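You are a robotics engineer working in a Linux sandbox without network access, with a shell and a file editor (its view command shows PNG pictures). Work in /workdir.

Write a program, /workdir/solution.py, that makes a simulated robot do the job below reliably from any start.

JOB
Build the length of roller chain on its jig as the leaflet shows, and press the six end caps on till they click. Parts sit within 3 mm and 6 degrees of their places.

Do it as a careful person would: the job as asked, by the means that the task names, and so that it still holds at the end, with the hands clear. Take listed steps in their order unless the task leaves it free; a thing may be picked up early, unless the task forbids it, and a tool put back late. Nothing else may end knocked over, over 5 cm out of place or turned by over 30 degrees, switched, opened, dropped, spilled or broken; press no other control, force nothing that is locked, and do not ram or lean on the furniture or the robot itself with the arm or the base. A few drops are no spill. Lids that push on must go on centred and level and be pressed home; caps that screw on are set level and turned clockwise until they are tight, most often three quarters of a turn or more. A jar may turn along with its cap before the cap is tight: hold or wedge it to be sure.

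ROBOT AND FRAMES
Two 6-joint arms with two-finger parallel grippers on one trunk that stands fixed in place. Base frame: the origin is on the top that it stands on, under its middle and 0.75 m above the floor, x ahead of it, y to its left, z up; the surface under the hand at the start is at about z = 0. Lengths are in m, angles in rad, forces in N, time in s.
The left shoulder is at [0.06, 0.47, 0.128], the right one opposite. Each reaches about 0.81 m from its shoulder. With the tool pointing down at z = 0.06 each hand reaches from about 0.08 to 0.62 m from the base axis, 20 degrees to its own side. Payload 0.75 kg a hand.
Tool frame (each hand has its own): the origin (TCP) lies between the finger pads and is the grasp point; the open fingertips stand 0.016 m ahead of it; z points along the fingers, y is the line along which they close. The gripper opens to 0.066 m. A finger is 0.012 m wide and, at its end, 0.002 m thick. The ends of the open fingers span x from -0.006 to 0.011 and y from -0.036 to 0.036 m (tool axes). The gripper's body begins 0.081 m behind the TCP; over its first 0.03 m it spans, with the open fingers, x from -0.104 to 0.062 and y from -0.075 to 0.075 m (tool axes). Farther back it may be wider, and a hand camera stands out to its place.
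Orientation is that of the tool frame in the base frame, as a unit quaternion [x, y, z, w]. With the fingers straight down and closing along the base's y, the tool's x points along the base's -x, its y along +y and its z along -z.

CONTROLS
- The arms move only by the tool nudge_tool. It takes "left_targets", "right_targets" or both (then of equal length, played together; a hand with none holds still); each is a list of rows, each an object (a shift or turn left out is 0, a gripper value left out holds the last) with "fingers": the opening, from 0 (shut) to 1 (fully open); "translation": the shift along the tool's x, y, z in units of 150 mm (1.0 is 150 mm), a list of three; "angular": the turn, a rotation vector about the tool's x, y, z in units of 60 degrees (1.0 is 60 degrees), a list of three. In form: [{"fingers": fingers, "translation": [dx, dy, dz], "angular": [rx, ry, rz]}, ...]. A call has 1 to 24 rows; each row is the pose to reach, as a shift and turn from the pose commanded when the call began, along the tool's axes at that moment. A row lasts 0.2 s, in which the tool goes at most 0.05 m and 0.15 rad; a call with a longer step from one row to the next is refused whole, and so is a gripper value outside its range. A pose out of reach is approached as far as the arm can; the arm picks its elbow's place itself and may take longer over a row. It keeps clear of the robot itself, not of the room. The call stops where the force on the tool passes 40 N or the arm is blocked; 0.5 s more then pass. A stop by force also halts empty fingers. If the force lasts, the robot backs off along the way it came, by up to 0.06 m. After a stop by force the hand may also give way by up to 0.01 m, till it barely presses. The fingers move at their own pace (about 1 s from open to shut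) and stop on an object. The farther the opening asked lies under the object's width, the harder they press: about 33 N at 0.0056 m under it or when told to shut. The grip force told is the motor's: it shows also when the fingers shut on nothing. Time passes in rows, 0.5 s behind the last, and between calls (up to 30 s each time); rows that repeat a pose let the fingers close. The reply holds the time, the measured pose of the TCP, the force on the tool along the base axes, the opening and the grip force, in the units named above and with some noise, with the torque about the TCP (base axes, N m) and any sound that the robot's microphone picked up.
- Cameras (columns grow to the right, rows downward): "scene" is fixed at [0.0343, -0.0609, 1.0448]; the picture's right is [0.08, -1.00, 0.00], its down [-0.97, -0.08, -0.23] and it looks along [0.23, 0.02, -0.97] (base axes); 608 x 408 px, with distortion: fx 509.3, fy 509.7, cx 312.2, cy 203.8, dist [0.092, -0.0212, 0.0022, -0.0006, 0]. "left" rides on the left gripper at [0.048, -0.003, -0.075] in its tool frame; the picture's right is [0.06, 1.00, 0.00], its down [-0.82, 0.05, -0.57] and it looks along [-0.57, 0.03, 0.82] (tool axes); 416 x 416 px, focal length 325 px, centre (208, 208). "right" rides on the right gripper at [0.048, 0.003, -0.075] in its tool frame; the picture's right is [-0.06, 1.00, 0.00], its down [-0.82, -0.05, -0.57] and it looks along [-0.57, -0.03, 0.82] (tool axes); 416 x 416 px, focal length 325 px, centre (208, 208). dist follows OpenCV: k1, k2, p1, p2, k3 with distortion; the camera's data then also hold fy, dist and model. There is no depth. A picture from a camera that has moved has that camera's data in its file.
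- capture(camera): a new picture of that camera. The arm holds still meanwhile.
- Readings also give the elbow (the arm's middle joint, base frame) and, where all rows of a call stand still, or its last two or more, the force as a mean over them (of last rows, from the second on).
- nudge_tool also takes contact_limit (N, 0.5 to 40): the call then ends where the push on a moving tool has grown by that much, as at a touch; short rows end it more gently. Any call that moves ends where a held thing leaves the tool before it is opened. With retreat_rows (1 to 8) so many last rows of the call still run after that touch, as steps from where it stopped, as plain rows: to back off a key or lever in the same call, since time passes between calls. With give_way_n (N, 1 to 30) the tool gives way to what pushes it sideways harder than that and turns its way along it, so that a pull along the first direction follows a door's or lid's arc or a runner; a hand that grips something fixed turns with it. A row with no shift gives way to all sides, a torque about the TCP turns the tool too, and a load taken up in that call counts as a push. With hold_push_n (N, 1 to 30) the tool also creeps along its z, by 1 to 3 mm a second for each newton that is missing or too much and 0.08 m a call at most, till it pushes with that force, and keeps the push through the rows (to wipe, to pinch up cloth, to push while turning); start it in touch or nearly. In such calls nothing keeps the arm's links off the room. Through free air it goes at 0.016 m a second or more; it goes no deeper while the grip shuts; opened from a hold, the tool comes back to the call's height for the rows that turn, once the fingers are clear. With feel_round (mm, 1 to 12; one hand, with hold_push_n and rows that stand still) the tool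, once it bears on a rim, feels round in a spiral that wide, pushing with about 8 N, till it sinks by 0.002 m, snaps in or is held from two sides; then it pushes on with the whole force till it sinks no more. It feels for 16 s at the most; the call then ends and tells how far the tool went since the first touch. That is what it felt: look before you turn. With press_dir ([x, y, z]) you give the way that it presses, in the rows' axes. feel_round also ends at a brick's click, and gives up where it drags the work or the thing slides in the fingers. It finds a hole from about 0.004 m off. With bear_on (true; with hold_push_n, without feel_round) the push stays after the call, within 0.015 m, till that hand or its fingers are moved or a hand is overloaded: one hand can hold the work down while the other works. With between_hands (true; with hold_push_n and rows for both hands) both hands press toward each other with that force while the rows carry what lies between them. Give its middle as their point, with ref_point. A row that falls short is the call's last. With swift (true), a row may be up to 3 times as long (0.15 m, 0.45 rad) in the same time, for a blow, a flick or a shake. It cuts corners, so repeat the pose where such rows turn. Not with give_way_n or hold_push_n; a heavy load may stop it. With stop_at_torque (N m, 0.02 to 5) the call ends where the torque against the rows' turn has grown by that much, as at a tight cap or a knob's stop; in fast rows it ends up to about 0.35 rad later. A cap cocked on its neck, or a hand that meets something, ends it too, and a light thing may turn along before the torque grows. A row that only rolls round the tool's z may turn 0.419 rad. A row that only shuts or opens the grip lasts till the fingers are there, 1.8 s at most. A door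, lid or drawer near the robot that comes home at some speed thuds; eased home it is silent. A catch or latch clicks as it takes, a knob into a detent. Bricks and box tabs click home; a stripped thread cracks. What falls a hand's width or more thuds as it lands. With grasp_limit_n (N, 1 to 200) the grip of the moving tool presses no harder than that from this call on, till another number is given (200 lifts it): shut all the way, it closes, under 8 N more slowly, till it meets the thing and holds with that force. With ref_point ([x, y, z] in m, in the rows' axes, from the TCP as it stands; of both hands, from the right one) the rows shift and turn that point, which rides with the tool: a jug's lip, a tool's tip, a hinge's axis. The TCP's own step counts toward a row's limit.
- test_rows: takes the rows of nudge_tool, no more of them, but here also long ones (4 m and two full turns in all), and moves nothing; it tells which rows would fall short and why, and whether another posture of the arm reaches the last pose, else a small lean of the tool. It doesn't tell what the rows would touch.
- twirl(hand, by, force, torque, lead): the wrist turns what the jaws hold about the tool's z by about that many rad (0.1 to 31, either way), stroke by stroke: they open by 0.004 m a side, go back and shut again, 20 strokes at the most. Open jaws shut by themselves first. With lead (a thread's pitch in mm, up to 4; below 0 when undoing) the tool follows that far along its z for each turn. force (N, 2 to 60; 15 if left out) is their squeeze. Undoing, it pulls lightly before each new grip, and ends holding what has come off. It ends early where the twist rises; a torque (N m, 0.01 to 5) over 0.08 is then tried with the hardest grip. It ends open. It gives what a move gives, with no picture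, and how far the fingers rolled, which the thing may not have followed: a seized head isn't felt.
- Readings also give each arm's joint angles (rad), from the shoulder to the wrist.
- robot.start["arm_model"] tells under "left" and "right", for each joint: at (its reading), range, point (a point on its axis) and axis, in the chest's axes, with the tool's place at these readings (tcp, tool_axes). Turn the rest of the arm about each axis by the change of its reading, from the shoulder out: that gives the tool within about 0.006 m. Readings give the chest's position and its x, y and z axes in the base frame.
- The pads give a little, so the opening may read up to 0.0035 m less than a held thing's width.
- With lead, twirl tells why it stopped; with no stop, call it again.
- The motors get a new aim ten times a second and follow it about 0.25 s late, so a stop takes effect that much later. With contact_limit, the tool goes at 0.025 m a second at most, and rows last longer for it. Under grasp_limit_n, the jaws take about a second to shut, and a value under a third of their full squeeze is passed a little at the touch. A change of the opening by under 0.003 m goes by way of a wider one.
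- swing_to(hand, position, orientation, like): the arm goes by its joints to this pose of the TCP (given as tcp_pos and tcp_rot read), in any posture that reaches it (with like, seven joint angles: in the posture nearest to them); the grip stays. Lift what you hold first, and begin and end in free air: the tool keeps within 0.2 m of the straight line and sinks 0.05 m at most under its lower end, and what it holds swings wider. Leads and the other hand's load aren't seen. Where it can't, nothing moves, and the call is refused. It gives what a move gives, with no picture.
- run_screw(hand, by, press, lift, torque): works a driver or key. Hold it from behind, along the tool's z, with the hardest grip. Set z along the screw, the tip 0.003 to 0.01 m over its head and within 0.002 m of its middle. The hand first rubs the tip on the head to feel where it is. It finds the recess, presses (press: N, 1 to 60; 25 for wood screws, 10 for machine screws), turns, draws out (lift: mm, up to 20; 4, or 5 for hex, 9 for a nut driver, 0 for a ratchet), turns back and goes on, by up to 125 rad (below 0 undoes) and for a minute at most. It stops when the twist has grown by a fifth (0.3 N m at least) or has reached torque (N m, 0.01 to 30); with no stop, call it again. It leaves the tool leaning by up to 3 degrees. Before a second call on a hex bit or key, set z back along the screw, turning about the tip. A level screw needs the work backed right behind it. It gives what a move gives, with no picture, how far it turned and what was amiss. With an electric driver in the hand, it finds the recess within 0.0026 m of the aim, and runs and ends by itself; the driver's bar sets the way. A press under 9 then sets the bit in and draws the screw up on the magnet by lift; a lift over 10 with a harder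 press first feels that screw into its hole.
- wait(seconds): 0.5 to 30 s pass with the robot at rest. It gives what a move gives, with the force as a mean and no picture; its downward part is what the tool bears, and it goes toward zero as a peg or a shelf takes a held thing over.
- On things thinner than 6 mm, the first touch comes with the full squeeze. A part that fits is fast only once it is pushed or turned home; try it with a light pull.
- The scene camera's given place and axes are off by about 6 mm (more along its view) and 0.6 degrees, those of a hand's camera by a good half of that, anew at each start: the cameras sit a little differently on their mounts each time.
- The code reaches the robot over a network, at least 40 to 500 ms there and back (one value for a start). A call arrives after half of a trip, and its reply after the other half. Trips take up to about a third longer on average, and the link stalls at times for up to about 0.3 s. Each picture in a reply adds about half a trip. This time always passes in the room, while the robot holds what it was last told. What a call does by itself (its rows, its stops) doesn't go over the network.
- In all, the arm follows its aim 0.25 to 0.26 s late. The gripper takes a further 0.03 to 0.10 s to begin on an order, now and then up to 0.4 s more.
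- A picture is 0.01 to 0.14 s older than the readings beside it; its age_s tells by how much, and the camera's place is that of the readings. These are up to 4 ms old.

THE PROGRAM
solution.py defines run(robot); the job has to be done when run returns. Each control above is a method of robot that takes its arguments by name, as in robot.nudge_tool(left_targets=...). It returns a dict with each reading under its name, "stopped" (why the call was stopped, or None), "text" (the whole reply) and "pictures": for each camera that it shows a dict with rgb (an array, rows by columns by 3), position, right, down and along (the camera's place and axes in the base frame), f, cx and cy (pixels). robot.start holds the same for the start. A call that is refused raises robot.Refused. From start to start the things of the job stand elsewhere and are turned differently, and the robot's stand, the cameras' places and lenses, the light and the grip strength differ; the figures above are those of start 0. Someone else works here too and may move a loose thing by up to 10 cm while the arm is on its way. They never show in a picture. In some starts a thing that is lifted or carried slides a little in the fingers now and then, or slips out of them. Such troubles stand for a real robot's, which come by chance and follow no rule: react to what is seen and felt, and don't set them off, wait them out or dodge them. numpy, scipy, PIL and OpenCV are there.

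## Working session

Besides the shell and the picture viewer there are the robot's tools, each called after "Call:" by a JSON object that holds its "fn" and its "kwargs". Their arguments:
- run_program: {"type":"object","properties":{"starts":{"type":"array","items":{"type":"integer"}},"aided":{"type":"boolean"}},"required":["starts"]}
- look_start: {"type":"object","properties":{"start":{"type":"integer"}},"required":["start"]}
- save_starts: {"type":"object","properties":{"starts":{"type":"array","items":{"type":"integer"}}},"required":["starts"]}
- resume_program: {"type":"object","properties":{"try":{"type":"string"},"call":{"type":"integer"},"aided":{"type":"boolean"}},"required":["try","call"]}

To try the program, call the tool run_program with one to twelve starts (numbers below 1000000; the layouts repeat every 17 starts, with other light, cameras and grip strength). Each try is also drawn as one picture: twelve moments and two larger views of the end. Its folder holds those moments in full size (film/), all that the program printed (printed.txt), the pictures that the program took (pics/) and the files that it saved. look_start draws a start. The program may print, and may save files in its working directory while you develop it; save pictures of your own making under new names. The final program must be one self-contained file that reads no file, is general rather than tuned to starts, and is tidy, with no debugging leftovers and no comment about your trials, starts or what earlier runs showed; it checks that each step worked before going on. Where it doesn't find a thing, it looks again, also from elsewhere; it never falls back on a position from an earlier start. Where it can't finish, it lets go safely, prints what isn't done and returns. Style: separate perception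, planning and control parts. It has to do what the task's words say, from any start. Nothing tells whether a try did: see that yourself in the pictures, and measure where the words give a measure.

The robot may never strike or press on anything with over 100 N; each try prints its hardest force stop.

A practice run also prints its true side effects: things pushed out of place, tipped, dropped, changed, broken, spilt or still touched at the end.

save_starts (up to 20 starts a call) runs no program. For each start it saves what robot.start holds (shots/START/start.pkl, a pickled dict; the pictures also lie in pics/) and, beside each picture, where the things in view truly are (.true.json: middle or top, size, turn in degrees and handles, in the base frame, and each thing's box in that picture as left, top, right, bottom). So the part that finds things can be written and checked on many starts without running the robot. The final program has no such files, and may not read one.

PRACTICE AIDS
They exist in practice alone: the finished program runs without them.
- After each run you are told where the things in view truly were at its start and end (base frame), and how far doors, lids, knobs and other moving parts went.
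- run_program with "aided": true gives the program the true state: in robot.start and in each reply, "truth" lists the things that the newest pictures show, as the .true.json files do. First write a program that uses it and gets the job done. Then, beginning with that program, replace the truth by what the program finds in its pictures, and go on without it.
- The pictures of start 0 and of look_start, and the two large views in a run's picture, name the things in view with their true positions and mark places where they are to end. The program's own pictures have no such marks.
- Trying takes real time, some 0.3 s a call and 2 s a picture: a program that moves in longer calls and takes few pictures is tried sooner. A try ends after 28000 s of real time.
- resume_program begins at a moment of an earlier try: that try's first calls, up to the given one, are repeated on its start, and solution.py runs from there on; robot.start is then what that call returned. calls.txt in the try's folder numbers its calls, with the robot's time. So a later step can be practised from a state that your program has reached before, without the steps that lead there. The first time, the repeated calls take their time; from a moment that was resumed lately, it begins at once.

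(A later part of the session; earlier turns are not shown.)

```bash
cd /workdir; cat src/g_find.py src/h_planning.py
```

```text
# ======================================================================================================
# Perception: finding the trays, the leaflet and the parts
# ======================================================================================================

SIGHT_RANGE = 0.45
SURE, LIKELY, DOUBTFUL = 0.55, 0.44, 0.3        # shares of a thing's edges that the pictures bear out
QUARTER = np.pi / 2
# How a part may lie: its turn, the yaws to try, and how far along its own z the spot that gives it away may be (mm).
USUAL_RESTS = [(PIN_LINK, np.eye(3), range(0, 180, 10), 0), (INNER_LINK, np.eye(3), range(0, 180, 12), 0),
               (OUTER_PLATE, np.eye(3), range(0, 180, 12), 0), (ROLLER, np.eye(3), [0], 0), (END_CAP, np.eye(3), [0], 0),
               (END_CAP, rot_x(np.pi), [0], 0), (END_CAP, rot_x(QUARTER), range(0, 360, 20), 7)]
OTHER_RESTS = [(INNER_LINK, rot_x(QUARTER), range(0, 180, 12), 7)] \
    + [(shape, turn, range(0, 360, 15), 0) for shape in (INNER_LINK, OUTER_PLATE)
       for turn in (rot_y(20 * DEG), rot_x(22 * DEG))]


def find_tray(views, shape, low, high):
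    """The tray within these bounds, or None."""
    chart = Chart(low, high, 2 * MM)
    tray = Thing(shape, chart.best_outline(chart.outlines(views, 16 * MM, 2 * MM), shape, ACROSS + steps(44, 2) * DEG)[1])
    fit(views, [Guess(tray, ON_TABLE)], (6, 4, 2))
    return tray if support(views, tray)[0] > DOUBTFUL else None


def find_leaflet(views):
    poses = [pose([0.5, 0, 6 * MM], rot_z(ACROSS + yaw) @ rot_x(-30 * DEG)) for yaw in steps(27, 3) * DEG]
    leaflet = search(views, LEAFLET, poses, grid(steps(0.12, 0.006), steps(0.25, 0.01), [0]), 3)[0][1]
    fit(views, [Guess(leaflet, ON_TABLE, pose(leaflet.pose[:3, 3]))], (10, 6, 4, 2))
    return leaflet if support(views, leaflet)[0] > LIKELY else None


def floor_height(points, fixtures):
    """The height of the table, or of the fixture, under each point."""
    height = np.zeros(len(points))
    for thing in fixtures:
        own = carry(inverse(thing.pose), points)
        for x, y, a, b, _, top in thing.shape.boxes:
            height = np.maximum(height, top * ((np.abs(own[:, 0] - x) < a) & (np.abs(own[:, 1] - y) < b)))
    return height


def resting(shape, turn, along=0.0):
    """The shape's pose when it rests so turned on z = 0, with that point of its own z axis over the origin."""
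    return pose(-turn[:, 2] * [1, 1, 0] * along - (np.vstack(shape.solids) @ turn[2]).min() * UP, turn)


def odd_spots(views, low, high, fixtures, others):
    """Places just above the table or a fixture where the views agree that something lies, the clearest first."""
    def raised(places):
        return np.column_stack([places[:, :2], np.minimum(floor_height(places, fixtures) + 7 * MM, 25 * MM)])

    chart = Chart(low, high, 2.5 * MM)
    points = raised(chart.places.reshape(-1, 3))
    votes = np.array([np.where(norm(points - view.eye) < SIGHT_RANGE,
                               view.pick(view.oddness(fixtures, others), view.project(points)), np.inf) for view in views])
    count = np.isfinite(votes).sum(0)
    agreed = np.where(count > 1, np.take_along_axis(np.sort(votes, 0), count[None] // 4, 0)[0], 0)
    odd = cv2.GaussianBlur(agreed.reshape(chart.places.shape[:2]), (0, 0), 2).ravel()
    points, odd, spots = points[odd > 0.2], odd[odd > 0.2], []
    while odd.any():
        peak = spot = points[odd.argmax()]
        for _ in range(3):
            spot = points[(norm(points - spot) < 0.022) & (odd > 0.6 * odd.max())].mean(0)
        spots.append(raised(spot[None])[0])
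        odd[np.minimum(norm(points - peak), norm(points - spot)) < 0.018] = 0
    return spots


def views_of(views, point, scenery, most=6):
    """The nearest of the views that show the point."""
    showing = [view for view in views if norm(view.eye - point) < SIGHT_RANGE and view.shows(point[None], scenery)[0]]
    return sorted(showing, key=lambda view: norm(view.eye - point))[:most]


def around(things, point, but=None, within=0.15):
    return [thing for thing in things if thing is not but and thing.distance(point[None])[0] < within]


def suits(shape, colour):
    """Caps are orange, rollers blue, and the rest is steel."""
    red, green, blue = colour + 5
    if shape is END_CAP:
        return red > 1.33 * green
    return blue > 1.25 * red if shape is ROLLER else red < 1.2 * green and blue < 1.7 * red


def refit(views, part, scenery, tilt=0.01):
    """Fits a part that is known within a few millimetres, and notes how well the views bear it out."""
    scenery, about = around(scenery, part.middle, part), pose(part.middle)
    yaws = steps(0 if part.shape.round and abs(part.pose[2, 2]) > 0.9 else 6, 3) * DEG
    poses = [about @ pose(turn=rot_z(yaw)) @ inverse(about) @ part.pose for yaw in yaws]
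    part = search(views, part.shape, poses, grid(steps(3 * MM, MM), steps(3 * MM, MM), [0]), 0.8, scenery)[0][1]
    fit(views, [Guess(part, [2 * MM, 2 * MM, 0.7 * MM + 0.02 * tilt, tilt, tilt, 0.1])],
        (2.5, 1.5, 1.5) if tilt < 0.05 else (4, 3, 2.5, 2, 1.5), scenery)
    part.share, amount = support(views, part, scenery)
    part.evidence = (part.share - DOUBTFUL) * amount
    return part


def sunk(part, things):
    """Whether the part reaches into the table or into one of the things; those drawn with room to spare aside."""
    things = [thing for thing in things if thing not in BODY and thing.shape is not LEAFLET]
    return gaps(carry(part.pose, part.shape.balls[:, :3]), np.zeros(1), things).min() < -2.5 * MM \
        or any(thing.shape is part.shape and norm(thing.middle - part.middle) < 8 * MM for thing in things)


def rested(views, spot, rests, fixtures, scenery):
    """For each way to rest, the part that fits best near the spot, with its score."""
    colours = [view.colours(view.project(spot[None]))[0] for view in views]
    floors = np.unique(floor_height(spot + grid(steps(8 * MM, 8 * MM), steps(8 * MM, 8 * MM), [0]), fixtures))
    shifts, trials = grid(steps(12 * MM, 2 * MM), steps(12 * MM, 2 * MM), [0]), []
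    for (shape, turn, yaws, along), floor in itertools.product(rests, floors):
        if np.mean([suits(shape, colour) for colour in colours]) > 0.3:
            rest = resting(shape, turn, along * MM)
            poses = [pose([*spot[:2], floor], rot_z(yaw * DEG)) @ rest for yaw in yaws]
            trials.append(search(views[:4], shape, poses, shifts, 1.6, scenery)[0])
    return sorted(trials, key=lambda trial: -trial[0])[:4]


def toppled(views, spot, shape, scenery):
    """Ways in which a long part may lie or lean near the spot, with their scores. A stretch of its shaft is sought
    first, and then where along that the ends are."""
    shaft, stretches, trials = SHAFTS[shape], [], []
    for yaw in np.arange(0, 360, 6) * DEG:
        poses = [pose(spot, rot_z(yaw) @ rot_x(lean * DEG)) for lean in (108, 99, 90, 81, 72, 60, 45, 30)]
        shifts = grid(steps(24 * MM, 2 * MM), [0], steps(15 * MM, 3 * MM) + 6 * MM) @ rot_z(yaw).T
        stretches.append(search(views[:5], shaft, poses, shifts, 1.6, scenery)[0])
    for _, stretch in sorted(stretches, key=lambda entry: -entry[0])[:4]:
        fit(views, [Guess(stretch, [3 * MM] * 3 + [0.1] * 3)], (4, 3, 2, 1.5), scenery)
        about = pose(stretch.middle, stretch.pose[:3, :3])
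        poses = [about @ pose(turn=flip) @ pose((along - shape.middle[2]) * UP)
                 for flip in (np.eye(3), rot_x(np.pi)) for along in steps(0.072, 0.008)]
        poses = [T for T in poses if not sunk(Thing(shape, shifted(T, 2 * MM * UP)), scenery)]
        shifts = grid(steps(MM, MM), steps(2 * MM, 2 * MM), steps(4 * MM, MM)) @ about[:3, :3].T
        trials += sorted(search(views, shape, poses, shifts, 0.8, scenery), key=lambda trial: -trial[1].evidence)[:2]
    return trials


def identify(views, trials, scenery, tilt):
    """The part among the trials that best explains what the views show, or None."""
    parts = [refit(views, part, scenery, tilt) for score, part in trials if score > 0.2]
    return max((part for part in parts if part.evidence > 35 and not sunk(part, scenery)),
               key=lambda part: part.evidence, default=None)


def in_hand(view, held, pinch):
    """The held part as the view shows it, in the tool's frame; it may have slid or turned between the fingers."""
    expected, axes = view.tool @ held.pose, view.tool[:3, :3]
    about = view.tool @ pose(pinch, frame_along([0, 1, 0], held.pose[:3, 2] + 0.01 * UP))
    poses = [about @ pose(turn=rot_y(turn)) @ inverse(about) @ expected for turn in steps(24, 2) * DEG]
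    slides = grid(steps(12 * MM, 1.2 * MM), [0], steps(12 * MM, 1.2 * MM)) @ axes.T
    trials = [Thing(held.shape, expected)] + [part for _, part in search([view], held.shape, poses, slides, 2.5)[:3]]
    for part in trials:
        fit([view], [Guess(part, [1.5 * MM, 0.5 * MM, 1.5 * MM, 0.015, 0.03, 0.06], about)], (7, 5, 3, 2, 1.5))
        part.share = support([view], part)[0]
    best = max(trials, key=lambda part: part.share + 0.07 * (part is trials[0]))
    best.pose = inverse(view.tool) @ best.pose
    return best


# ======================================================================================================
# Perception: what is known of the table
# ======================================================================================================

PIN_TOP = 156.5 * MM
# The leaflet's steps: the part, its places along the jig (in half pitches), its height when seated, and the height
# at which it first meets the jig or the pins.
STEPS = [(PIN_LINK, (-4, 0, 4), 11.3 * MM, JIG.high[2]), (INNER_LINK, (-2, 2), 22.2 * MM, PIN_TOP),
         (OUTER_PLATE, (-4, 0, 4), 36.1 * MM, PIN_TOP), (ROLLER, (-5, -3, -1, 1, 3, 5), 38.5 * MM, PIN_TOP),
         (END_CAP, (-5, -3, -1, 1, 3, 5), 147.9 * MM, PIN_TOP)]
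TABLE_HALF_WIDTH = 0.66


class Slot(Thing):
    """A part's place in the chain."""

    def __init__(self, shape, T, entry, number):
        super().__init__(shape, T)
        self.name = '%s %d' % (shape.name, number)
        self.depth = entry - T[2, 3]
        self.tried = self.filled = self.checked = self.home = False


class Scene:
    """The jig with its slots, the trays, the leaflet and the loose parts."""

    def __init__(self, jig):
        self.jig, self.trays, self.leaflet, self.loose = jig, [], None, []
        self.slots = [Slot(shape, jig.pose @ pose([place * PIN_X * MM, 0, seat]), entry, i + 1)
                      for shape, places, seat, entry in STEPS for i, place in enumerate(places)]
        self.low = np.array([-0.03, jig.pose[1, 3] - TABLE_HALF_WIDTH + 0.03])
        self.high = np.array([0.7, jig.pose[1, 3] + TABLE_HALF_WIDTH - 0.03])

    @property
    def fixtures(self):
        return [self.jig] + self.trays

    @property
    def others(self):
        return BODY + [self.leaflet] * (self.leaflet is not None) + self.loose + [slot for slot in self.slots if slot.filled]

    @property
    def things(self):
        return self.fixtures + self.others

    def lacks(self, shape):
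        return sum(slot.shape is shape and not slot.filled for slot in self.slots) \
            > sum(part.shape is shape for part in self.loose)

    @property
    def complete(self):
        return not any(self.lacks(step[0]) for step in STEPS)

    @property
    def due(self):
        """The empty slots of the leaflet's first unfinished step."""
        empty = [slot for slot in self.slots if not slot.filled]
        return [slot for slot in empty if slot.shape is empty[0].shape]

    def vacate(self, slot):
        """Counts the part in this slot as a loose one, and returns it."""
        slot.filled = slot.checked = slot.home = False
        self.loose.append(Thing(slot.shape, slot.pose))
        return self.loose[-1]

    def find_fixtures(self, views):
        middle = self.jig.pose[1, 3]
        trays = [find_tray(views, PLATE_TRAY, (0, middle - 0.05), (0.6, self.high[1] + 0.05)),
                 find_tray(views, ROLLER_TRAY, (0, self.low[1] - 0.05), (0.6, middle + 0.05))]
        self.trays = [tray for tray in trays if tray is not None]
        self.leaflet = find_leaflet(views) or self.leaflet

    def spots(self, views):
        return odd_spots(views, self.low, self.high, self.fixtures, self.others)

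    def explain(self, views, spot, any_posture):
        """The lacking part that gives this spot away, or None."""
        showing, scenery = views_of(views, spot, self.things), around(self.things, spot, within=0.2)
        if len(showing) < 2 or any(part.distance(spot[None])[0] < 8 * MM for part in self.loose):
            return None
        rests = [rest for rest in USUAL_RESTS + OTHER_RESTS * any_posture if self.lacks(rest[0])]
        trials = rested(showing, spot, rests, self.fixtures, scenery)
        for shape in SHAFTS:
            trials += toppled(showing, spot, shape, scenery) if any_posture and self.lacks(shape) else []
        return identify(showing, trials, scenery, 0.12 if any_posture else 0.01)

    def blind_spots(self, views):
        """Places within the arms' reach that hardly any view shows."""
        points = grid(np.arange(0, 0.58, 0.03), np.arange(self.low[1], self.high[1], 0.03), [0.025])
        points = points[(np.hypot(points[:, 0] - 0.06, np.abs(points[:, 1]) - 0.47) < 0.6)
                        & (gaps(points, np.zeros(1), self.others) > 0.02)]
        counts = sum(view.shows(points, self.others) & (norm(points - view.eye) < SIGHT_RANGE) for view in views)
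        points, spots = points[counts < 3], []
        while len(points):
            spots.append(points[(norm(points[:, None] - points) < 0.07).sum(1).argmax()])
            points = points[norm(points - spots[-1]) > 0.07]
        return spots

    def find_parts(self, views):
        """Adds the parts that lie as usual and show clearly."""
        for most in (45, 10):
            for spot in [] if self.complete else self.spots(views)[:most]:
                part = self.explain(views, spot, False)
                if part is not None and part.share > SURE:
                    self.loose.append(part)

    def find_odd_parts(self, views):
        """Adds, of each kind that is lacking, the likeliest part in any posture."""
        spots, added = [] if self.complete else self.spots(views)[:8], set()
        for part in sorted(filter(None, (self.explain(views, spot, True) for spot in spots)), key=lambda part: -part.evidence):
            if part.share > LIKELY and part.shape not in added and not sunk(part, self.loose):
                self.loose.append(part)
                added.add(part.shape)

    def follow(self, views, part):
        """Fits a loose part anew. Returns whether it is still there."""
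        things = [thing for thing in self.things if thing is not part]
        level, tilted = (refit(views, part, things, tilt) for tilt in (0.01, 0.12))
        best = tilted if tilted.share > level.share + 0.06 else level
        part.share = best.share
        if best.share > LIKELY - 0.04:
            part.pose = best.pose
        return best.share > LIKELY - 0.04

    def forget_moved_parts(self, views):
        for part in list(self.loose):
            showing = views_of(views, part.middle, [thing for thing in self.things if thing is not part])
            enough = min(part.share - 0.08, SURE)
            if sunk(part, self.slots) or not (showing and self.follow(showing, part) and part.share > enough):
                self.loose.remove(part)

    def strays(self, views):
        """The trays and parts that the views should show well but don't."""
        strays = []
        for thing in self.trays + self.loose:
            near = [view for view in views if norm(view.eye - thing.middle) < SIGHT_RANGE - 0.07]
            share, amount = support(near, thing, around(self.things, thing.middle, thing))
            if amount > 80 and share < DOUBTFUL and refit(near, thing, self.things).share < DOUBTFUL + 0.05:
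                strays.append(thing)
        return strays

    def seat_score(self, views, slot):
        """How well the views show a part on the slot's seat; zero if they show it better farther up."""
        scenery, shifts = around(self.things, slot.middle, slot), grid(steps(MM, MM), steps(MM, MM), [0])
        heights = np.arange(-1, slot.depth / MM + 4, 1.5) * MM
        scores = np.array([search(views, slot.shape, [shifted(slot.pose, height * UP)], shifts, 0.8, scenery)[0][0]
                           for height in heights])
        seated = scores[heights < 3 * MM].max()
        note('seat', slot.name, round(seated, 2), round(scores.max(), 2), heights[scores.argmax()] * 1000)
        return seated * (scores.max() < seated + 0.08)


# ======================================================================================================
# Planning: room for the arms, routes and places to look from
# ======================================================================================================

# Balls that cover a finger and the hand's body, with a margin that grows away from the fingertips (mm, tool axes).
FINGER_BALLS = np.array([(x, y, z, radius) for z, far, near, y, radius in (
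    (15.6, -1.2, 6.7, 1.0, 1.0), (12.5, -1.8, 6.8, 1.8, 2.2), (8, -2.6, 6.8, 2.9, 3.6), (2, -3.6, 6.9, 4.4, 5.2),
    (-6, -5, 7, 6.3, 7.2), (-16, -7, 7.2, 9, 9.5), (-28, -9.5, 8.5, 12.5, 12), (-44, -12, 11, 15.5, 15.5),
    (-63, -9, 9, 16, 19)) for x in (far, near)]) * MM
BODY_BALLS = np.array([(x, y, -90, 26) for x in (-9, 9) for y in (-62, -37, -12, 12, 37, 62)]
                      + [(x, y, z, 31) for x, z in ((-72, -127), (-89, -114)) for y in (-7, 7)]
                      + [(0, 0, -125, 41), (0, 0, -165, 45), (0, 0, -200, 50), (51, 0, -80, 19), (34, 0, -82, 15),
                         (-46, 0, -132, 24), (-36, 0, -101, 21)]) * MM
FOREARM_RADIUS, UPPER_ARM_RADIUS = 0.05, 0.052
BASE_GUARD = post_shape('arm base', (114, 82))        # the robot keeps its hands out of this
CLEAR_HEIGHT = 0.18         # nothing on the table but the leaflet reaches so high
SIGHT_ANGLE = 28 * DEG      # between the fingers and the middle of what they leave free of the picture


def hand_balls(opening, load=None):
    """Balls in the tool's frame; a load is a Thing whose pose is given in that frame."""
    finger = FINGER_BALLS + [0, opening / 2, 0, 0]
    held = [] if load is None else [np.column_stack([carry(load.pose, load.shape.balls[:, :3]), load.shape.balls[:, 3]])]
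    return np.vstack([finger, finger * [1, -1, 1, 1], BODY_BALLS] + held)


def room(kin, path, balls, things):
    """For each posture of the path, the least room that hand and forearm have to the things and to the robot."""
    chains = [kin.chain(q) for q in path]
    elbows, wrists = (np.array([chain[1][i] for chain in chains]) for i in (2, 3))
    forearm = wrists[:, None] + np.linspace(0.2, 1, 5)[:, None] * (elbows - wrists)[:, None]
    true = np.array([carry(kin.tool(q), balls[:, :3]) for q in path])
    read = np.array([carry(chain[0], balls[:, :3]) for chain in chains])
    guards = [Thing(POLE, pose(0.1 * UP)), Thing(BASE_GUARD, pose([*kin.shoulder[:2], 0.1]))]       # lifted off the table
    own = 2 * len(FINGER_BALLS) + len(BODY_BALLS)
    upper = np.array([rot_z(kin.sign * q[0]) @ rot_y(q[1]) @ UP for q in path])[:, None]
    along = np.clip(((read - kin.shoulder) * upper).sum(2), 0, UPPER_ARM[2])[..., None]
    return np.min([gaps(true, balls[:, 3], things).min(1), gaps(read[:, :own] + 0.1 * UP, balls[:own, 3], guards).min(1),
                   gaps(forearm, FOREARM_RADIUS, list(things) + BODY[:1]).min(1),
                   (norm(read - kin.shoulder - along * upper) - balls[:, 3]).min(1) - UPPER_ARM_RADIUS], 0)


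def strain(kin, q):
    """What a posture costs: near full stretch, a joint's end or a straight wrist the arm is less exact."""
    stretch = norm(kin.chain(q)[1][3] - kin.shoulder)
    spare = np.minimum(q - JOINT_LOW, JOINT_HIGH - q)
    return (max(stretch - 0.54, 0) / 0.035) ** 2 + (np.maximum(1 - spare / 0.12, 0) ** 2).sum() \
        + (max(0.6 - q[4], 0) / 0.3) ** 2


def within_reach(kin, T):
    """The joint angles for this pose; where it is out of reach, those for a pose nearer to the shoulder."""
    wrist = T[:3, 3] - HAND_LENGTH * T[:3, 2] - kin.shoulder
    out = np.hypot(wrist[0], wrist[1])
    most = np.sqrt(max((WRIST_REACH - 0.008) ** 2 - wrist[2] ** 2, 0.01))
    return np.clip(kin.solve(shifted(T, wrist * [1, 1, 0] * min(most / out - 1, 0)), False), JOINT_LOW, JOINT_HIGH)


def rise(kin, q, balls, height):
    """The postures from q up to where the hand and its load are wholly above this height."""
    T = kin.tool(q)
    lack = height - (carry(T, balls[:, :3])[:, 2] - balls[:, 3]).min()
    return [q] + [within_reach(kin, shifted(T, h * UP)) for h in np.linspace(0, lack, max(int(lack / 0.02) + 2, 1))[1:]
                  if lack > 0]


def in_rows(kin, postures, step=0.03, turn=0.1):
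    """A path through the postures, cut into rows that are no longer than this."""
    postures = np.array(postures)
    lengths = [0.0]
    for a, b in zip(postures, postures[1:]):
        twists = np.array([kin.jacobian(q) @ (b - a) for q in (a, (a + b) / 2, b)])
        lengths.append(lengths[-1] + max(norm(twists[:, :3]).max() / step, norm(twists[:, 3:]).max() / turn,
                                         np.abs(b - a).max() / turn / 1.5, 1e-6))
    marks = np.linspace(0, lengths[-1], int(np.ceil(lengths[-1])) + 1)[1:]
    return np.column_stack([np.interp(marks, lengths, joint) for joint in postures.T])


def route(kin, start, goal, balls, things):
    """Rows that go up, over everything and down to the goal, or None. Close postures are joined directly."""
    def clear(postures, margin, floor):
        path = in_rows(kin, postures, 0.012, 0.06)
        lowest = min((carry(kin.tool(q), balls[:, :3])[:, 2] - balls[:, 3]).min() for q in path)
        ends = room(kin, [postures[0], postures[-1]], balls, things).min()
        return lowest > floor and room(kin, path, balls, things).min() > min(margin, ends - 0.002)

    if norm(kin.tool(start)[:3, 3] - kin.tool(goal)[:3, 3]) < 0.06 and clear([start, goal], 0.012, 0):
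        return in_rows(kin, [start, goal])
    up, down = rise(kin, start, balls, CLEAR_HEIGHT + 0.01), rise(kin, goal, balls, CLEAR_HEIGHT + 0.01)[::-1]
    for attempt in range(150):
        stray = min(attempt, 30) / 30 * (CHANCE.normal(size=6) * [0.3, 0.25, 0.3, 0.4, 0.4, 0.6] - [0, 0.3, 0, 0, 0, 0])
        over = [up[-1], np.clip((up[-1] + down[0]) / 2 + stray, JOINT_LOW, JOINT_HIGH), down[0]]
        if clear(over, 0.015, CLEAR_HEIGHT - 0.012):
            return in_rows(kin, up + over + down)
    return None


def viewpoints(kin, q_now, target, height, things, earlier, tilts=(8, 22, 36), roll_worth=0.0, across=(0, 0, 0)):
    """Postures with the hand at this height from which the camera sees the target, best first: from another side
    than in the earlier views, as much across the given direction as it can, and with one of the tilts if it can."""
    options = []
    for azimuth, tilt in grid(np.arange(-180, 180, 22.5), [*tilts, max(tilts) + 12]) * DEG:
        turn = hand_turn(azimuth, tilt - SIGHT_ANGLE)
        sight = turn @ [-np.sin(SIGHT_ANGLE), 0, np.cos(SIGHT_ANGLE)]
        to_eye = turn @ kin.mount()[:3, 3]
        eye = target + sight * (height + to_eye[2] - target[2]) / sight[2]
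        q = kin.solve(pose(eye - to_eye, turn))
        if q is not None:
            news = min([angle_between(sight, target - view.eye) + roll_worth * angle_between(turn[:, 1], view.tool[:3, 1])
                        for view in earlier] + [0.7 + roll_worth])
            hidden = any(thing.hides(target[None], eye, 0.004)[0] for thing in things
                         if thing.distance(target[None])[0] > 0.012)
            options.append((0.05 * np.abs(q - q_now).max() + 0.1 * strain(kin, q) + 2 * (sight @ across) ** 2 + hidden - news
                            + 0.6 * (tilt > (max(tilts) + 1) * DEG) + 0.04 * CHANCE.random(), tuple(q)))
    balls = hand_balls(FULL_OPENING)
    return (np.array(q) for _, q in sorted(options) if room(kin, [np.array(q)], balls, things)[0] > 0.012)
```

```bash
cd /workdir; cat src/hh_moves.py src/i_control.py
```

```text
# ======================================================================================================
# Planning: grasps, and the moves that take a part to its slot
# ======================================================================================================

EYE_IN_TOOL = np.array([48, 0, -75]) * MM


class Grasp:
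    """A way to hold a part: the pads close on a point in it, which lies so deep along the fingers (mm). With a roll,
    the hand comes from the part's side."""

    def __init__(self, point, azimuth, lean, depth, width, cost, roll=0.0):
        self.pinch = np.array([0.175 * depth, 0, depth]) * MM
        self.pose = pose(np.array(point) * MM, rot_x(roll) @ hand_turn(azimuth * DEG, lean * DEG)) @ pose(-self.pinch)
        self.width, self.at_tips = width * MM, depth > 15.5
        x, _, z = inverse(self.pose)[:3, 3] - EYE_IN_TOOL
        self.cost = cost + min(max(7 - np.arctan2(-x, z) / DEG, 0) / 4, 1.5) ** 2       # the feet should be in sight


def grasps(height, azimuth, width, leans, best_lean, depths, cost, offsets=(0,), roll=0.0):
    return [Grasp((x, 0, height), azimuth, lean, depth, width, cost + min(((lean - best_lean) / 35) ** 2, 2) + 0.4 * i, roll)
            for lean in leans for i, depth in enumerate(depths) for x in offsets]


def turns(count, flips):
    return [pose(turn=rot_z(2 * np.pi * i / count)) @ flip for i in range(count) for flip in flips]


def flip_of(shape):
    return pose(2 * shape.middle, rot_x(np.pi))


ENDS, SIDES_ON = 90, 0      # the azimuths at which the fingers close along a link and across it
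GRASPS = {
    PIN_LINK: grasps(60, ENDS, 37.1, range(-35, 76, 10), 33, (4, 12, 14.5), 0)
    + grasps(45, ENDS, 37.1, range(35, 76, 10), 40, (4, 12, 14.5), 0.2)
    + grasps(80, ENDS, 37.1, range(-35, 76, 10), 25, (4, 12, 14.5), 0.6)
    + grasps(105, ENDS, 37.1, range(-35, 76, 10), 20, (4, 12, 15), 1.5)
    + grasps(45, ENDS, 37.1, (-120, -105, -90, -75, -60, -50, 85, 100, 115), 0, (13,), -1),
    INNER_LINK: grasps(7, ENDS, 47.4, range(-45, 66, 10), 25, (11.5, 13.5), 0)
    + grasps(7, SIDES_ON, 15.7, range(-30, 46, 15), 0, (11.5, 13.5), 0.5)
    + grasps(7, SIDES_ON, 15.7, range(-30, 46, 15), 0, (13,), 1.5, (-16, 16))
    + grasps(7, SIDES_ON, 14, (-20, 0, 20, 40), 0, (13,), 0, (0, -12, 12), QUARTER),
    OUTER_PLATE: grasps(1.1, SIDES_ON, 15.7, range(-30, 46, 10), 0, (12,), 0)
    + grasps(1.1, SIDES_ON, 15.7, (0,), 0, (15.6,), 1.5) + grasps(1.1, ENDS, 47.4, range(-30, 31, 15), 0, (15.6,), 2.5),
    ROLLER: grasps(96, SIDES_ON, 20.5, range(-45, 76, 10), 5, (4, 9.5), 0),
    END_CAP: grasps(8.5, SIDES_ON, 15.8, range(-40, 66, 10), 5, (12, 13.5), 0)
    + grasps(6.5, SIDES_ON, 15.8, [*range(-150, -115, 5), *range(125, 151, 5)], 0, (13.5,), 0)}
# How the shut fingertips may be set on a part to press it down.
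PRESSES = {shape: grasps(top + 3.5, ENDS, 0, range(35, 76, 10), 45, (16.6,), 0)
           for shape, top in ((PIN_LINK, 11.1), (INNER_LINK, 14), (OUTER_PLATE, 2.2))}
PRESSES[END_CAP] = grasps(14.7, SIDES_ON, 0, (0, 10), 0, (16.6,), 0) + grasps(17, SIDES_ON, 0, (20, 35), 0, (16.6,), 1)
SYMMETRIES = {shape: turns(count, [pose()] + [flip_of(shape)] * flips) for shape, count, flips in (
    (PIN_LINK, 2, False), (INNER_LINK, 2, True), (OUTER_PLATE, 2, True), (ROLLER, 16, True), (END_CAP, 16, False))}
# How a part may be set down on the way: its turn and the yaws to try.
WAYSIDE_RESTS = {PIN_LINK: [(rot_x(92.2 * DEG), range(0, 360, 30)), (np.eye(3), range(0, 180, 30))],
                 OUTER_PLATE: [(np.eye(3), range(0, 180, 30))],
                 INNER_LINK: [(np.eye(3), range(0, 180, 30)), (rot_x(QUARTER), range(0, 180, 45))],
                 ROLLER: [(np.eye(3), [0])], END_CAP: [(np.eye(3), [0]), (rot_x(103 * DEG), range(0, 360, 45))]}
PICK_SPARES, RELEASE_SPARE = (18 * MM, 8 * MM, 4 * MM), 7 * MM      # how much wider than the part the fingers stand
HOVER = 22 * MM
EXTRA_MOVE = 3.0
STRAYING = 3 * MM * circle(np.arange(8) * np.pi / 4)        # how far beside its goal a hand may come down


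class Hold:
    """A hand at a site: the part's pose there, the fingers' opening, and how far above that pose the hand stops."""

    def __init__(self, cost, T=None, opening=0.0, short=0.0):
        self.cost, self.pose, self.opening, self.short = cost, T, opening, short


class Site:
    """A place where a part is taken up or set down. It goes straight up or down there by the lift."""

    def __init__(self, shape, T, things, shunned=(), slot=None, risk=0.0):
        self.shape, self.pose, self.slot, self.shunned, self.risk = shape, T, slot, shunned, risk
        self.things = things
        self.lift = HOVER + (0.01 if slot is None else slot.depth)
        self.most_fall = 0.0 if slot is None else max(slot.depth - 0.035, 0)
        self.spares = PICK_SPARES if slot is None else (RELEASE_SPARE,)
        self.known_reaches, self.known_holds = {}, {}

    def reaches(self, kin, grasp):
        """The like poses of the part that the arm reaches with this grasp, as (cost, pose), the cheapest first."""
        if (kin, grasp) not in self.known_reaches:
            found = []
            for T in self.pose @ np.array(SYMMETRIES[self.shape]):
                tool = T @ grasp.pose
                if tool[2, 2] < -0.25 and abs(tool[2, 1]) < 0.38:
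                    high = kin.solve(shifted(tool, self.lift * UP))
                    low = None if high is None else kin.solve(tool)
                    if low is not None and np.abs(high - low).max() < 1:
                        failures = sum(side == kin.side and norm(to_twist(inverse(failed) @ tool) * SHUN_SCALE) < 1
                                       for side, failed in self.shunned)
                        found.append((max(strain(kin, high), strain(kin, low)) + 10 * tool[2, 1] ** 2 + 2.5 * failures
                                      + self.risk, T))
            self.known_reaches[kin, grasp] = sorted(found, key=lambda entry: entry[0])
        return self.known_reaches[kin, grasp]

    def least_cost(self, kin, grasp):
        return min([cost for cost, _ in self.reaches(kin, grasp)[:1]] + [np.inf])

    def hold(self, kin, grasp):
        """The best hold with this grasp that has room."""
        if (kin, grasp) not in self.known_holds:
            best = Hold(np.inf)
            for (cost, T), (i, spare) in itertools.product(self.reaches(kin, grasp), enumerate(self.spares)):
                if cost + 0.7 * i < best.cost:
                    hold = self.try_hold(kin, T, grasp.pose, min(grasp.width + spare, FULL_OPENING))
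                    hold.cost += cost + 0.7 * i
                    best = min(best, hold, key=lambda option: option.cost)
            self.known_holds[kin, grasp] = best
        return self.known_holds[kin, grasp]

    def try_hold(self, kin, T, grasp_pose, opening, grace=0.0):
        """What it costs in room and in fall to come down to the part at this pose, or to leave from it."""
        heights = np.linspace(0, self.lift, int(self.lift / 0.008) + 2)
        path = [kin.solve(shifted(T @ grasp_pose, height * UP)) for height in heights]
        if any(q is None for q in path):
            return Hold(np.inf)
        bare, laden = hand_balls(opening), hand_balls(opening, Thing(self.shape, inverse(grasp_pose)))
        things = around(self.things, carry(T, self.shape.middle), None, 0.35) + [Thing(self.shape, T)]
        tight = room(kin, path, bare, things) < -0.5 * MM - grace
        lowest = np.flatnonzero(tight).max() + 2 if tight.any() else 0
        if lowest >= len(path) or heights[lowest] > self.most_fall + 5 * grace * bool(self.most_fall):
            return Hold(np.inf)
        upper = rise(kin, path[-1], laden, CLEAR_HEIGHT + 0.01)
        if min(room(kin, upper, laden, things[:-1]).min(), room(kin, upper, bare, things).min()) < -grace:
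            return Hold(np.inf)
        wide = bare + np.outer(np.clip((0.01 - bare[:, 2]) * 0.12, 0, 0.009), [0, 0, 0, 1])
        squeeze = max(-room(kin, path[lowest::2] + upper, wide, things).min(), 0)
        tips = bare[bare[:, 2] > 0]
        graze = gaps(carry(kin.tool(path[lowest]), tips[:, :3]) + STRAYING[:, None], tips[:, 3], things[:-1]).min()
        return Hold((squeeze / 0.006) ** 2 + (min(graze + 0.5 * MM, 0) / MM) ** 2
                    + 2 * heights[lowest] / (self.most_fall + MM), T, opening, heights[lowest])


SHUN_SCALE = np.array([1 / 0.025] * 3 + [1 / 0.3] * 3)


class Move:
    """One hand takes a part from one site to another."""

    def __init__(self, cost, kin=None, grasp=None, start=None, end=None):
        self.cost, self.kin, self.grasp, self.start, self.end = cost, kin, grasp, start, end
        self.part = self.slot = None


def best_move(kins, start, end, limit=np.inf):
    options = [(grasp.cost + start.least_cost(kin, grasp), kin, grasp) for kin in kins for grasp in GRASPS[start.shape]]
    options = [(cost + end.least_cost(kin, grasp), kin, grasp) for cost, kin, grasp in options if cost < limit]
    best = Move(np.inf)
    for bound, kin, grasp in sorted(options, key=lambda option: option[0]):
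        if bound >= min(best.cost, limit):
            break
        cost = grasp.cost + start.hold(kin, grasp).cost
        if cost < min(best.cost, limit) and cost + end.hold(kin, grasp).cost < best.cost:
            best = Move(cost + end.hold(kin, grasp).cost, kin, grasp, start, end)
    return best


def waysides(shape, rests, things, near, shunned=()):
    """Sites on the bare table where a part can wait for another grasp: between the arms, or near a given point."""
    points = grid(np.arange(0.12, 0.45, 0.02), np.arange(-0.4, 0.41, 0.02), [0.02])
    free = np.min([thing.distance(points * [1, 1, 0] + height * UP) for thing in things for height in (0.005, 0.1)], 0)
    spots = []
    for y in (0, 0, near[1] / 4, -near[1] / 8, near[1] / 2):
        merit = np.minimum(free, 0.075) - 0.25 * np.abs(points[:, 1] - y) - 0.08 * np.abs(points[:, 0] - 0.22) \
            - (free < 0.04) - sum(norm(points - spot) < 0.055 for spot in spots + [near])
        spots.append(points[merit.argmax()])
    poses = [pose(spot * [1, 1, 0], rot_z(yaw * DEG)) @ resting(shape, turn, shape.middle[2])
             for turn, yaws in rests for spot in spots for yaw in yaws]
    return [Site(shape, T, things, shunned, risk=2.0 * (shape is PIN_LINK and T[2, 2] > 0.5)) for T in poses
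            if min(thing.distance(carry(T, shape.balls[:, :3])).min() for thing in things) > 0.022]


def plan_set_down(kin, held, width, tool, things):
    """A move that sets down a part which lies thus in the fingers: squarely if it can, else as it hangs."""
    actual = Grasp((0, 0, 0), 0, 0, 0, width / MM, 0)
    actual.pose = inverse(held.pose)
    best = Move(np.inf)
    for rests in (WAYSIDE_RESTS[held.shape], [(hand_turn(0, 0) @ held.pose[:3, :3], range(0, 360, 45))]):
        for site in waysides(held.shape, rests, things, tool[:3, 3]) if best.kin is None else ():
            site.most_fall = 0.02
            if best.cost > 1 and site.least_cost(kin, actual) < best.cost and site.hold(kin, actual).cost < best.cost:
                best = Move(site.hold(kin, actual).cost, kin, actual, None, site)
    return best


def plan_press(kins, slot, things):
    """A move of the shut fingertips down onto the slot's part."""
    site = Site(slot.shape, slot.pose, [thing for thing in things if thing is not slot], slot=slot)
    return min([Move(np.inf)] + [Move(press.cost + site.hold(kin, press).cost, kin, press, None, site)
                                 for kin in kins for press in PRESSES.get(slot.shape, ())], key=lambda move: move.cost)


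def plan_part(kins, part, slot, slots, things, shunned):
    """The first move of the best way to fill the slot with the part: straight there, or by way of a wayside. A pin
    link can also go by way of another of the slots: into an empty one, or after the link in a filled one has moved on."""
    things = [thing for thing in things if thing is not part]
    start, end = Site(part.shape, part.pose, things, shunned), Site(part.shape, slot.pose, things, shunned, slot)
    best = best_move(kins, start, end)
    for other in slots:
        if other.shape is part.shape is PIN_LINK and other is not slot and best.cost > EXTRA_MOVE:
            rest = [thing for thing in things if thing is not other]
            move = best_move(kins, start, Site(part.shape, other.pose, rest, shunned, other))
            if other.filled:
                onward = best_move(kins, Site(part.shape, other.pose, rest + [part], shunned),
                                   Site(part.shape, slot.pose, rest + [part], shunned, slot))
                move, onward.cost, onward.part = onward, move.cost + onward.cost + EXTRA_MOVE, other
            best = min(best, move, key=lambda option: option.cost)
    stops = waysides(part.shape, WAYSIDE_RESTS[part.shape], things, part.middle, shunned) if best.cost > EXTRA_MOVE else ()
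    for count, wayside in enumerate(stops):
        if best.cost < EXTRA_MOVE + 1 + 0.25 * count:
            break
        second = best_move(kins, wayside, end, best.cost - EXTRA_MOVE)
        first = best_move(kins, start, wayside, best.cost - EXTRA_MOVE - second.cost) if second.kin else second
        if first.cost + second.cost + EXTRA_MOVE < best.cost:
            best = Move(first.cost + second.cost + EXTRA_MOVE, first.kin, first.grasp, start, wayside)
    if best.kin is not None:
        best.part, best.slot = best.part or part, best.end.slot or slot
    return best


def plan_step(kins, scene, things, shunned, latest):
    """The next move towards filling one of the slots that are due, or None. Parts and slots are paired across the
    table; the part that was last set down goes first."""
    slots = sorted(scene.due, key=lambda slot: slot.middle[1])
    parts = sorted((part for part in scene.loose if part.shape is slots[0].shape), key=lambda part: part.middle[1])
    pairs = list(zip(parts, slots))[::-1]
    pairs = [pair for pair in [latest] if pair and pair[0] in parts and pair[1] in slots] + pairs
    best = Move(np.inf)
    for part, slot in pairs:
        best = min(best, plan_part(kins, part, slot, scene.slots, things, shunned), key=lambda move: move.cost)
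        if best.cost < 3 * EXTRA_MOVE:
            break
    return best if best.kin else None


# ======================================================================================================
# Control: the arms
# ======================================================================================================

DRAG = np.array([0.003, 0.008, 0.0065, 0.002, 0.0015, 0.001])       # how far a sliding joint trails its aim
STICK = np.array([0.0055, 0.014, 0.012, 0.0055, 0.0055, 0.0055])    # how far it may lie from it at rest
ROW_SHIFT, ROW_TURN, MOST_ROWS = 0.15, np.pi / 3, 24


class Arm:
    """Moves one hand to true poses. It keeps count of how far each motor's aim leads its joint (the slack)."""

    def __init__(self, rig, kinematics):
        self.rig, self.kin, self.side = rig, kinematics, kinematics.side
        self.q, self.slack = np.zeros(6), np.zeros(6)
        self.opening = FULL_OPENING

    def read(self, reply):
        turn = Rotation.from_quat(reply[self.side + '_tcp_rot']).as_matrix()
        self.moved_to(self.kin.refine(np.delete(reply[self.side + '_joint angles'], 2),
                                      np.array(reply[self.side + '_tcp_pos']), turn, 0.001))
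        self.opening = reply[self.side + '_opening']

    def moved_to(self, q):
        self.slack, self.q = self.slack - (q - self.q) * self.q.any(), q

    def look(self):
        picture = self.rig.call('capture', camera=self.side)['pictures'][self.side]
        T = camera_pose(picture) @ inverse(self.kin.given_mount)
        self.moved_to(self.kin.refine(self.q, T[:3, 3], T[:3, :3], 0.0001))
        return View(picture, self.kin, self.q, self.opening)

    @property
    def tool(self):
        return self.kin.tool(self.q)

    def send(self, aims, opening=None, touching=False, **options):
        """Plays these joint aims, one a row. Returns whether the call ran to its end."""
        start, before = inverse(self.kin.read_pose(self.q + self.slack)), self.q
        rows = []
        for aim in aims:
            twist = to_twist(start @ self.kin.read_pose(aim))
            rows.append({'translation': (twist[:3] / ROW_SHIFT).tolist(), 'angular': (twist[3:] / ROW_TURN).tolist()})
            if opening is not None:
                rows[-1]['fingers'] = float(np.clip(opening / FULL_OPENING, 0, 1))
        reply = self.rig.call('nudge_tool', **{self.side + '_targets': rows}, **options)
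        if reply['stopped'] or 'out of reach' in reply['text']:
            self.slack = np.zeros(6)
            return False
        self.slack = aims[-1] - self.q
        if not touching:
            way, last = np.sign(self.q - before), aims[-1] - aims[max(len(aims) - 3, 0)]
            slid = (np.abs(self.q - before) > 0.0025) & (way * last >= 0)
            self.slack = np.clip(self.slack + 0.45 * slid * (way * DRAG - self.slack), -1.2 * STICK, 1.2 * STICK)
        return True

    def follow(self, path, opening=None, touching=False, **options):
        """Goes through these joint angles, one a row, leading each joint by its drag."""
        for first in range(0, len(path), MOST_ROWS - 1):
            aims, at, lead = [], self.q, self.slack
            for q in path[first:first + MOST_ROWS - 1]:
                moving = np.abs(q - at) > 0.25 * DRAG + 0.0007
                lead = np.where(moving, np.sign(q - at) * DRAG, lead if aims else 0)
                at = np.where(moving, q, at)
                aims.append(q + lead)
            if not self.send(aims + aims[-1:], opening, touching, **options):
                return False
        return True

    def line(self, goal, step=0.02, turn=0.1, **options):
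        """A straight move, in rows of this length and this turn."""
        start = self.tool
        twist = to_twist(inverse(start) @ goal)
        count = int(np.ceil(max(norm(twist[:3]) / step, norm(twist[3:]) / turn, 1)))
        return self.follow([self.kin.solve(between(start, goal, (i + 1) / count), False) for i in range(count)],
                           **options)

    def miss(self, goal, points, dip=False):
        """How far points that ride with the tool lie from where the goal puts them; with dip, as they will
        lie once the shoulder alone has brought them to the goal's height."""
        q = self.q + (self.dip_to(goal, points) if dip else 0)
        return carry(self.kin.tool(q), points) - carry(goal, points)

    def dip_to(self, goal, points):
        """The shoulder's turn that brings the points to the goal's height."""
        shoulder = np.array([0, 0.01, 0, 0, 0, 0])
        now, turned, wanted = (carry(T, points)[:, 2].mean() for T in (self.tool, self.kin.tool(self.q + shoulder), goal))
        return shoulder * (wanted - now) / (turned - now)

    def aim(self, goal, points):
        """Brings the points over their places with the wrist alone, whose steps are the finest."""
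        urge = np.zeros(3)
        for within in np.linspace(0.35, 1.2, 18) * MM:
            miss = self.miss(goal, points, True)[:, :2]
            if norm(miss).max() < within:
                break
            now = carry(self.tool, points)
            slopes = np.array([(carry(self.kin.tool(self.q + 1e-3 * step), points) - now)[:, :2].ravel() / 1e-3
                               for step in np.eye(6)[3:]]).T
            turn = np.linalg.solve(slopes.T @ slopes + 0.008 ** 2 * np.eye(3), -slopes.T @ miss.ravel())
            moving = np.abs(turn) * np.abs(slopes).max(0) > 0.4 * within
            lead = np.sign(turn) * np.maximum(np.abs(turn) + DRAG[3:], 0.6 * STICK[3:]) + urge * (urge * turn > 0)
            before = self.q
            self.send([self.q + np.r_[0, 0, 0, lead * moving]] * 2)
            stuck = moving & (np.sign(turn) * (self.q - before)[3:] < 0.3 * np.abs(turn))
            urge = np.where(stuck, urge * (urge * turn > 0) + 0.0013 * np.sign(turn), 0.5 * urge)

    def dip(self, goal, points):
        """Lowers the points to the goal's height with the shoulder alone, so that the aim is kept."""
        turn = self.dip_to(goal, points)
        count = min(int(abs(self.miss(goal, points)[:, 2].mean()) / (1.5 * MM)) + 2, MOST_ROWS - 1)
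        lead = np.sign(turn) * DRAG
        return self.send([self.q + lead + turn * min(i + 1, count) / count for i in range(count + 1)], touching=True)

    def relax(self):
        """Takes the motors' aims back to where the joints are, so that the hand no longer presses on anything."""
        self.send([self.q] * 2, touching=True)

    def set_fingers(self, opening):
        self.send([self.q + self.slack] * 2, opening, True)


class Rig:
    """The robot: both arms, kept up to date with every reply."""

    def __init__(self, robot, arm_type=Arm):
        self.robot, self.clicks = robot, 0
        self.arms = [arm_type(self, Kinematics(side)) for side in SIDES]
        for arm in self.arms:
            arm.read(robot.start)
            arm.kin.given_mount = inverse(arm.kin.read_pose(arm.q)) @ camera_pose(robot.start['pictures'][arm.side])

    def call(self, name, **arguments):
        reply = getattr(self.robot, name)(**arguments)
        if 'left_tcp_pos' in reply:
            for arm in self.arms:
                arm.read(reply)
        self.clicks += 'snap' in str(reply.get('heard'))
        return reply
```

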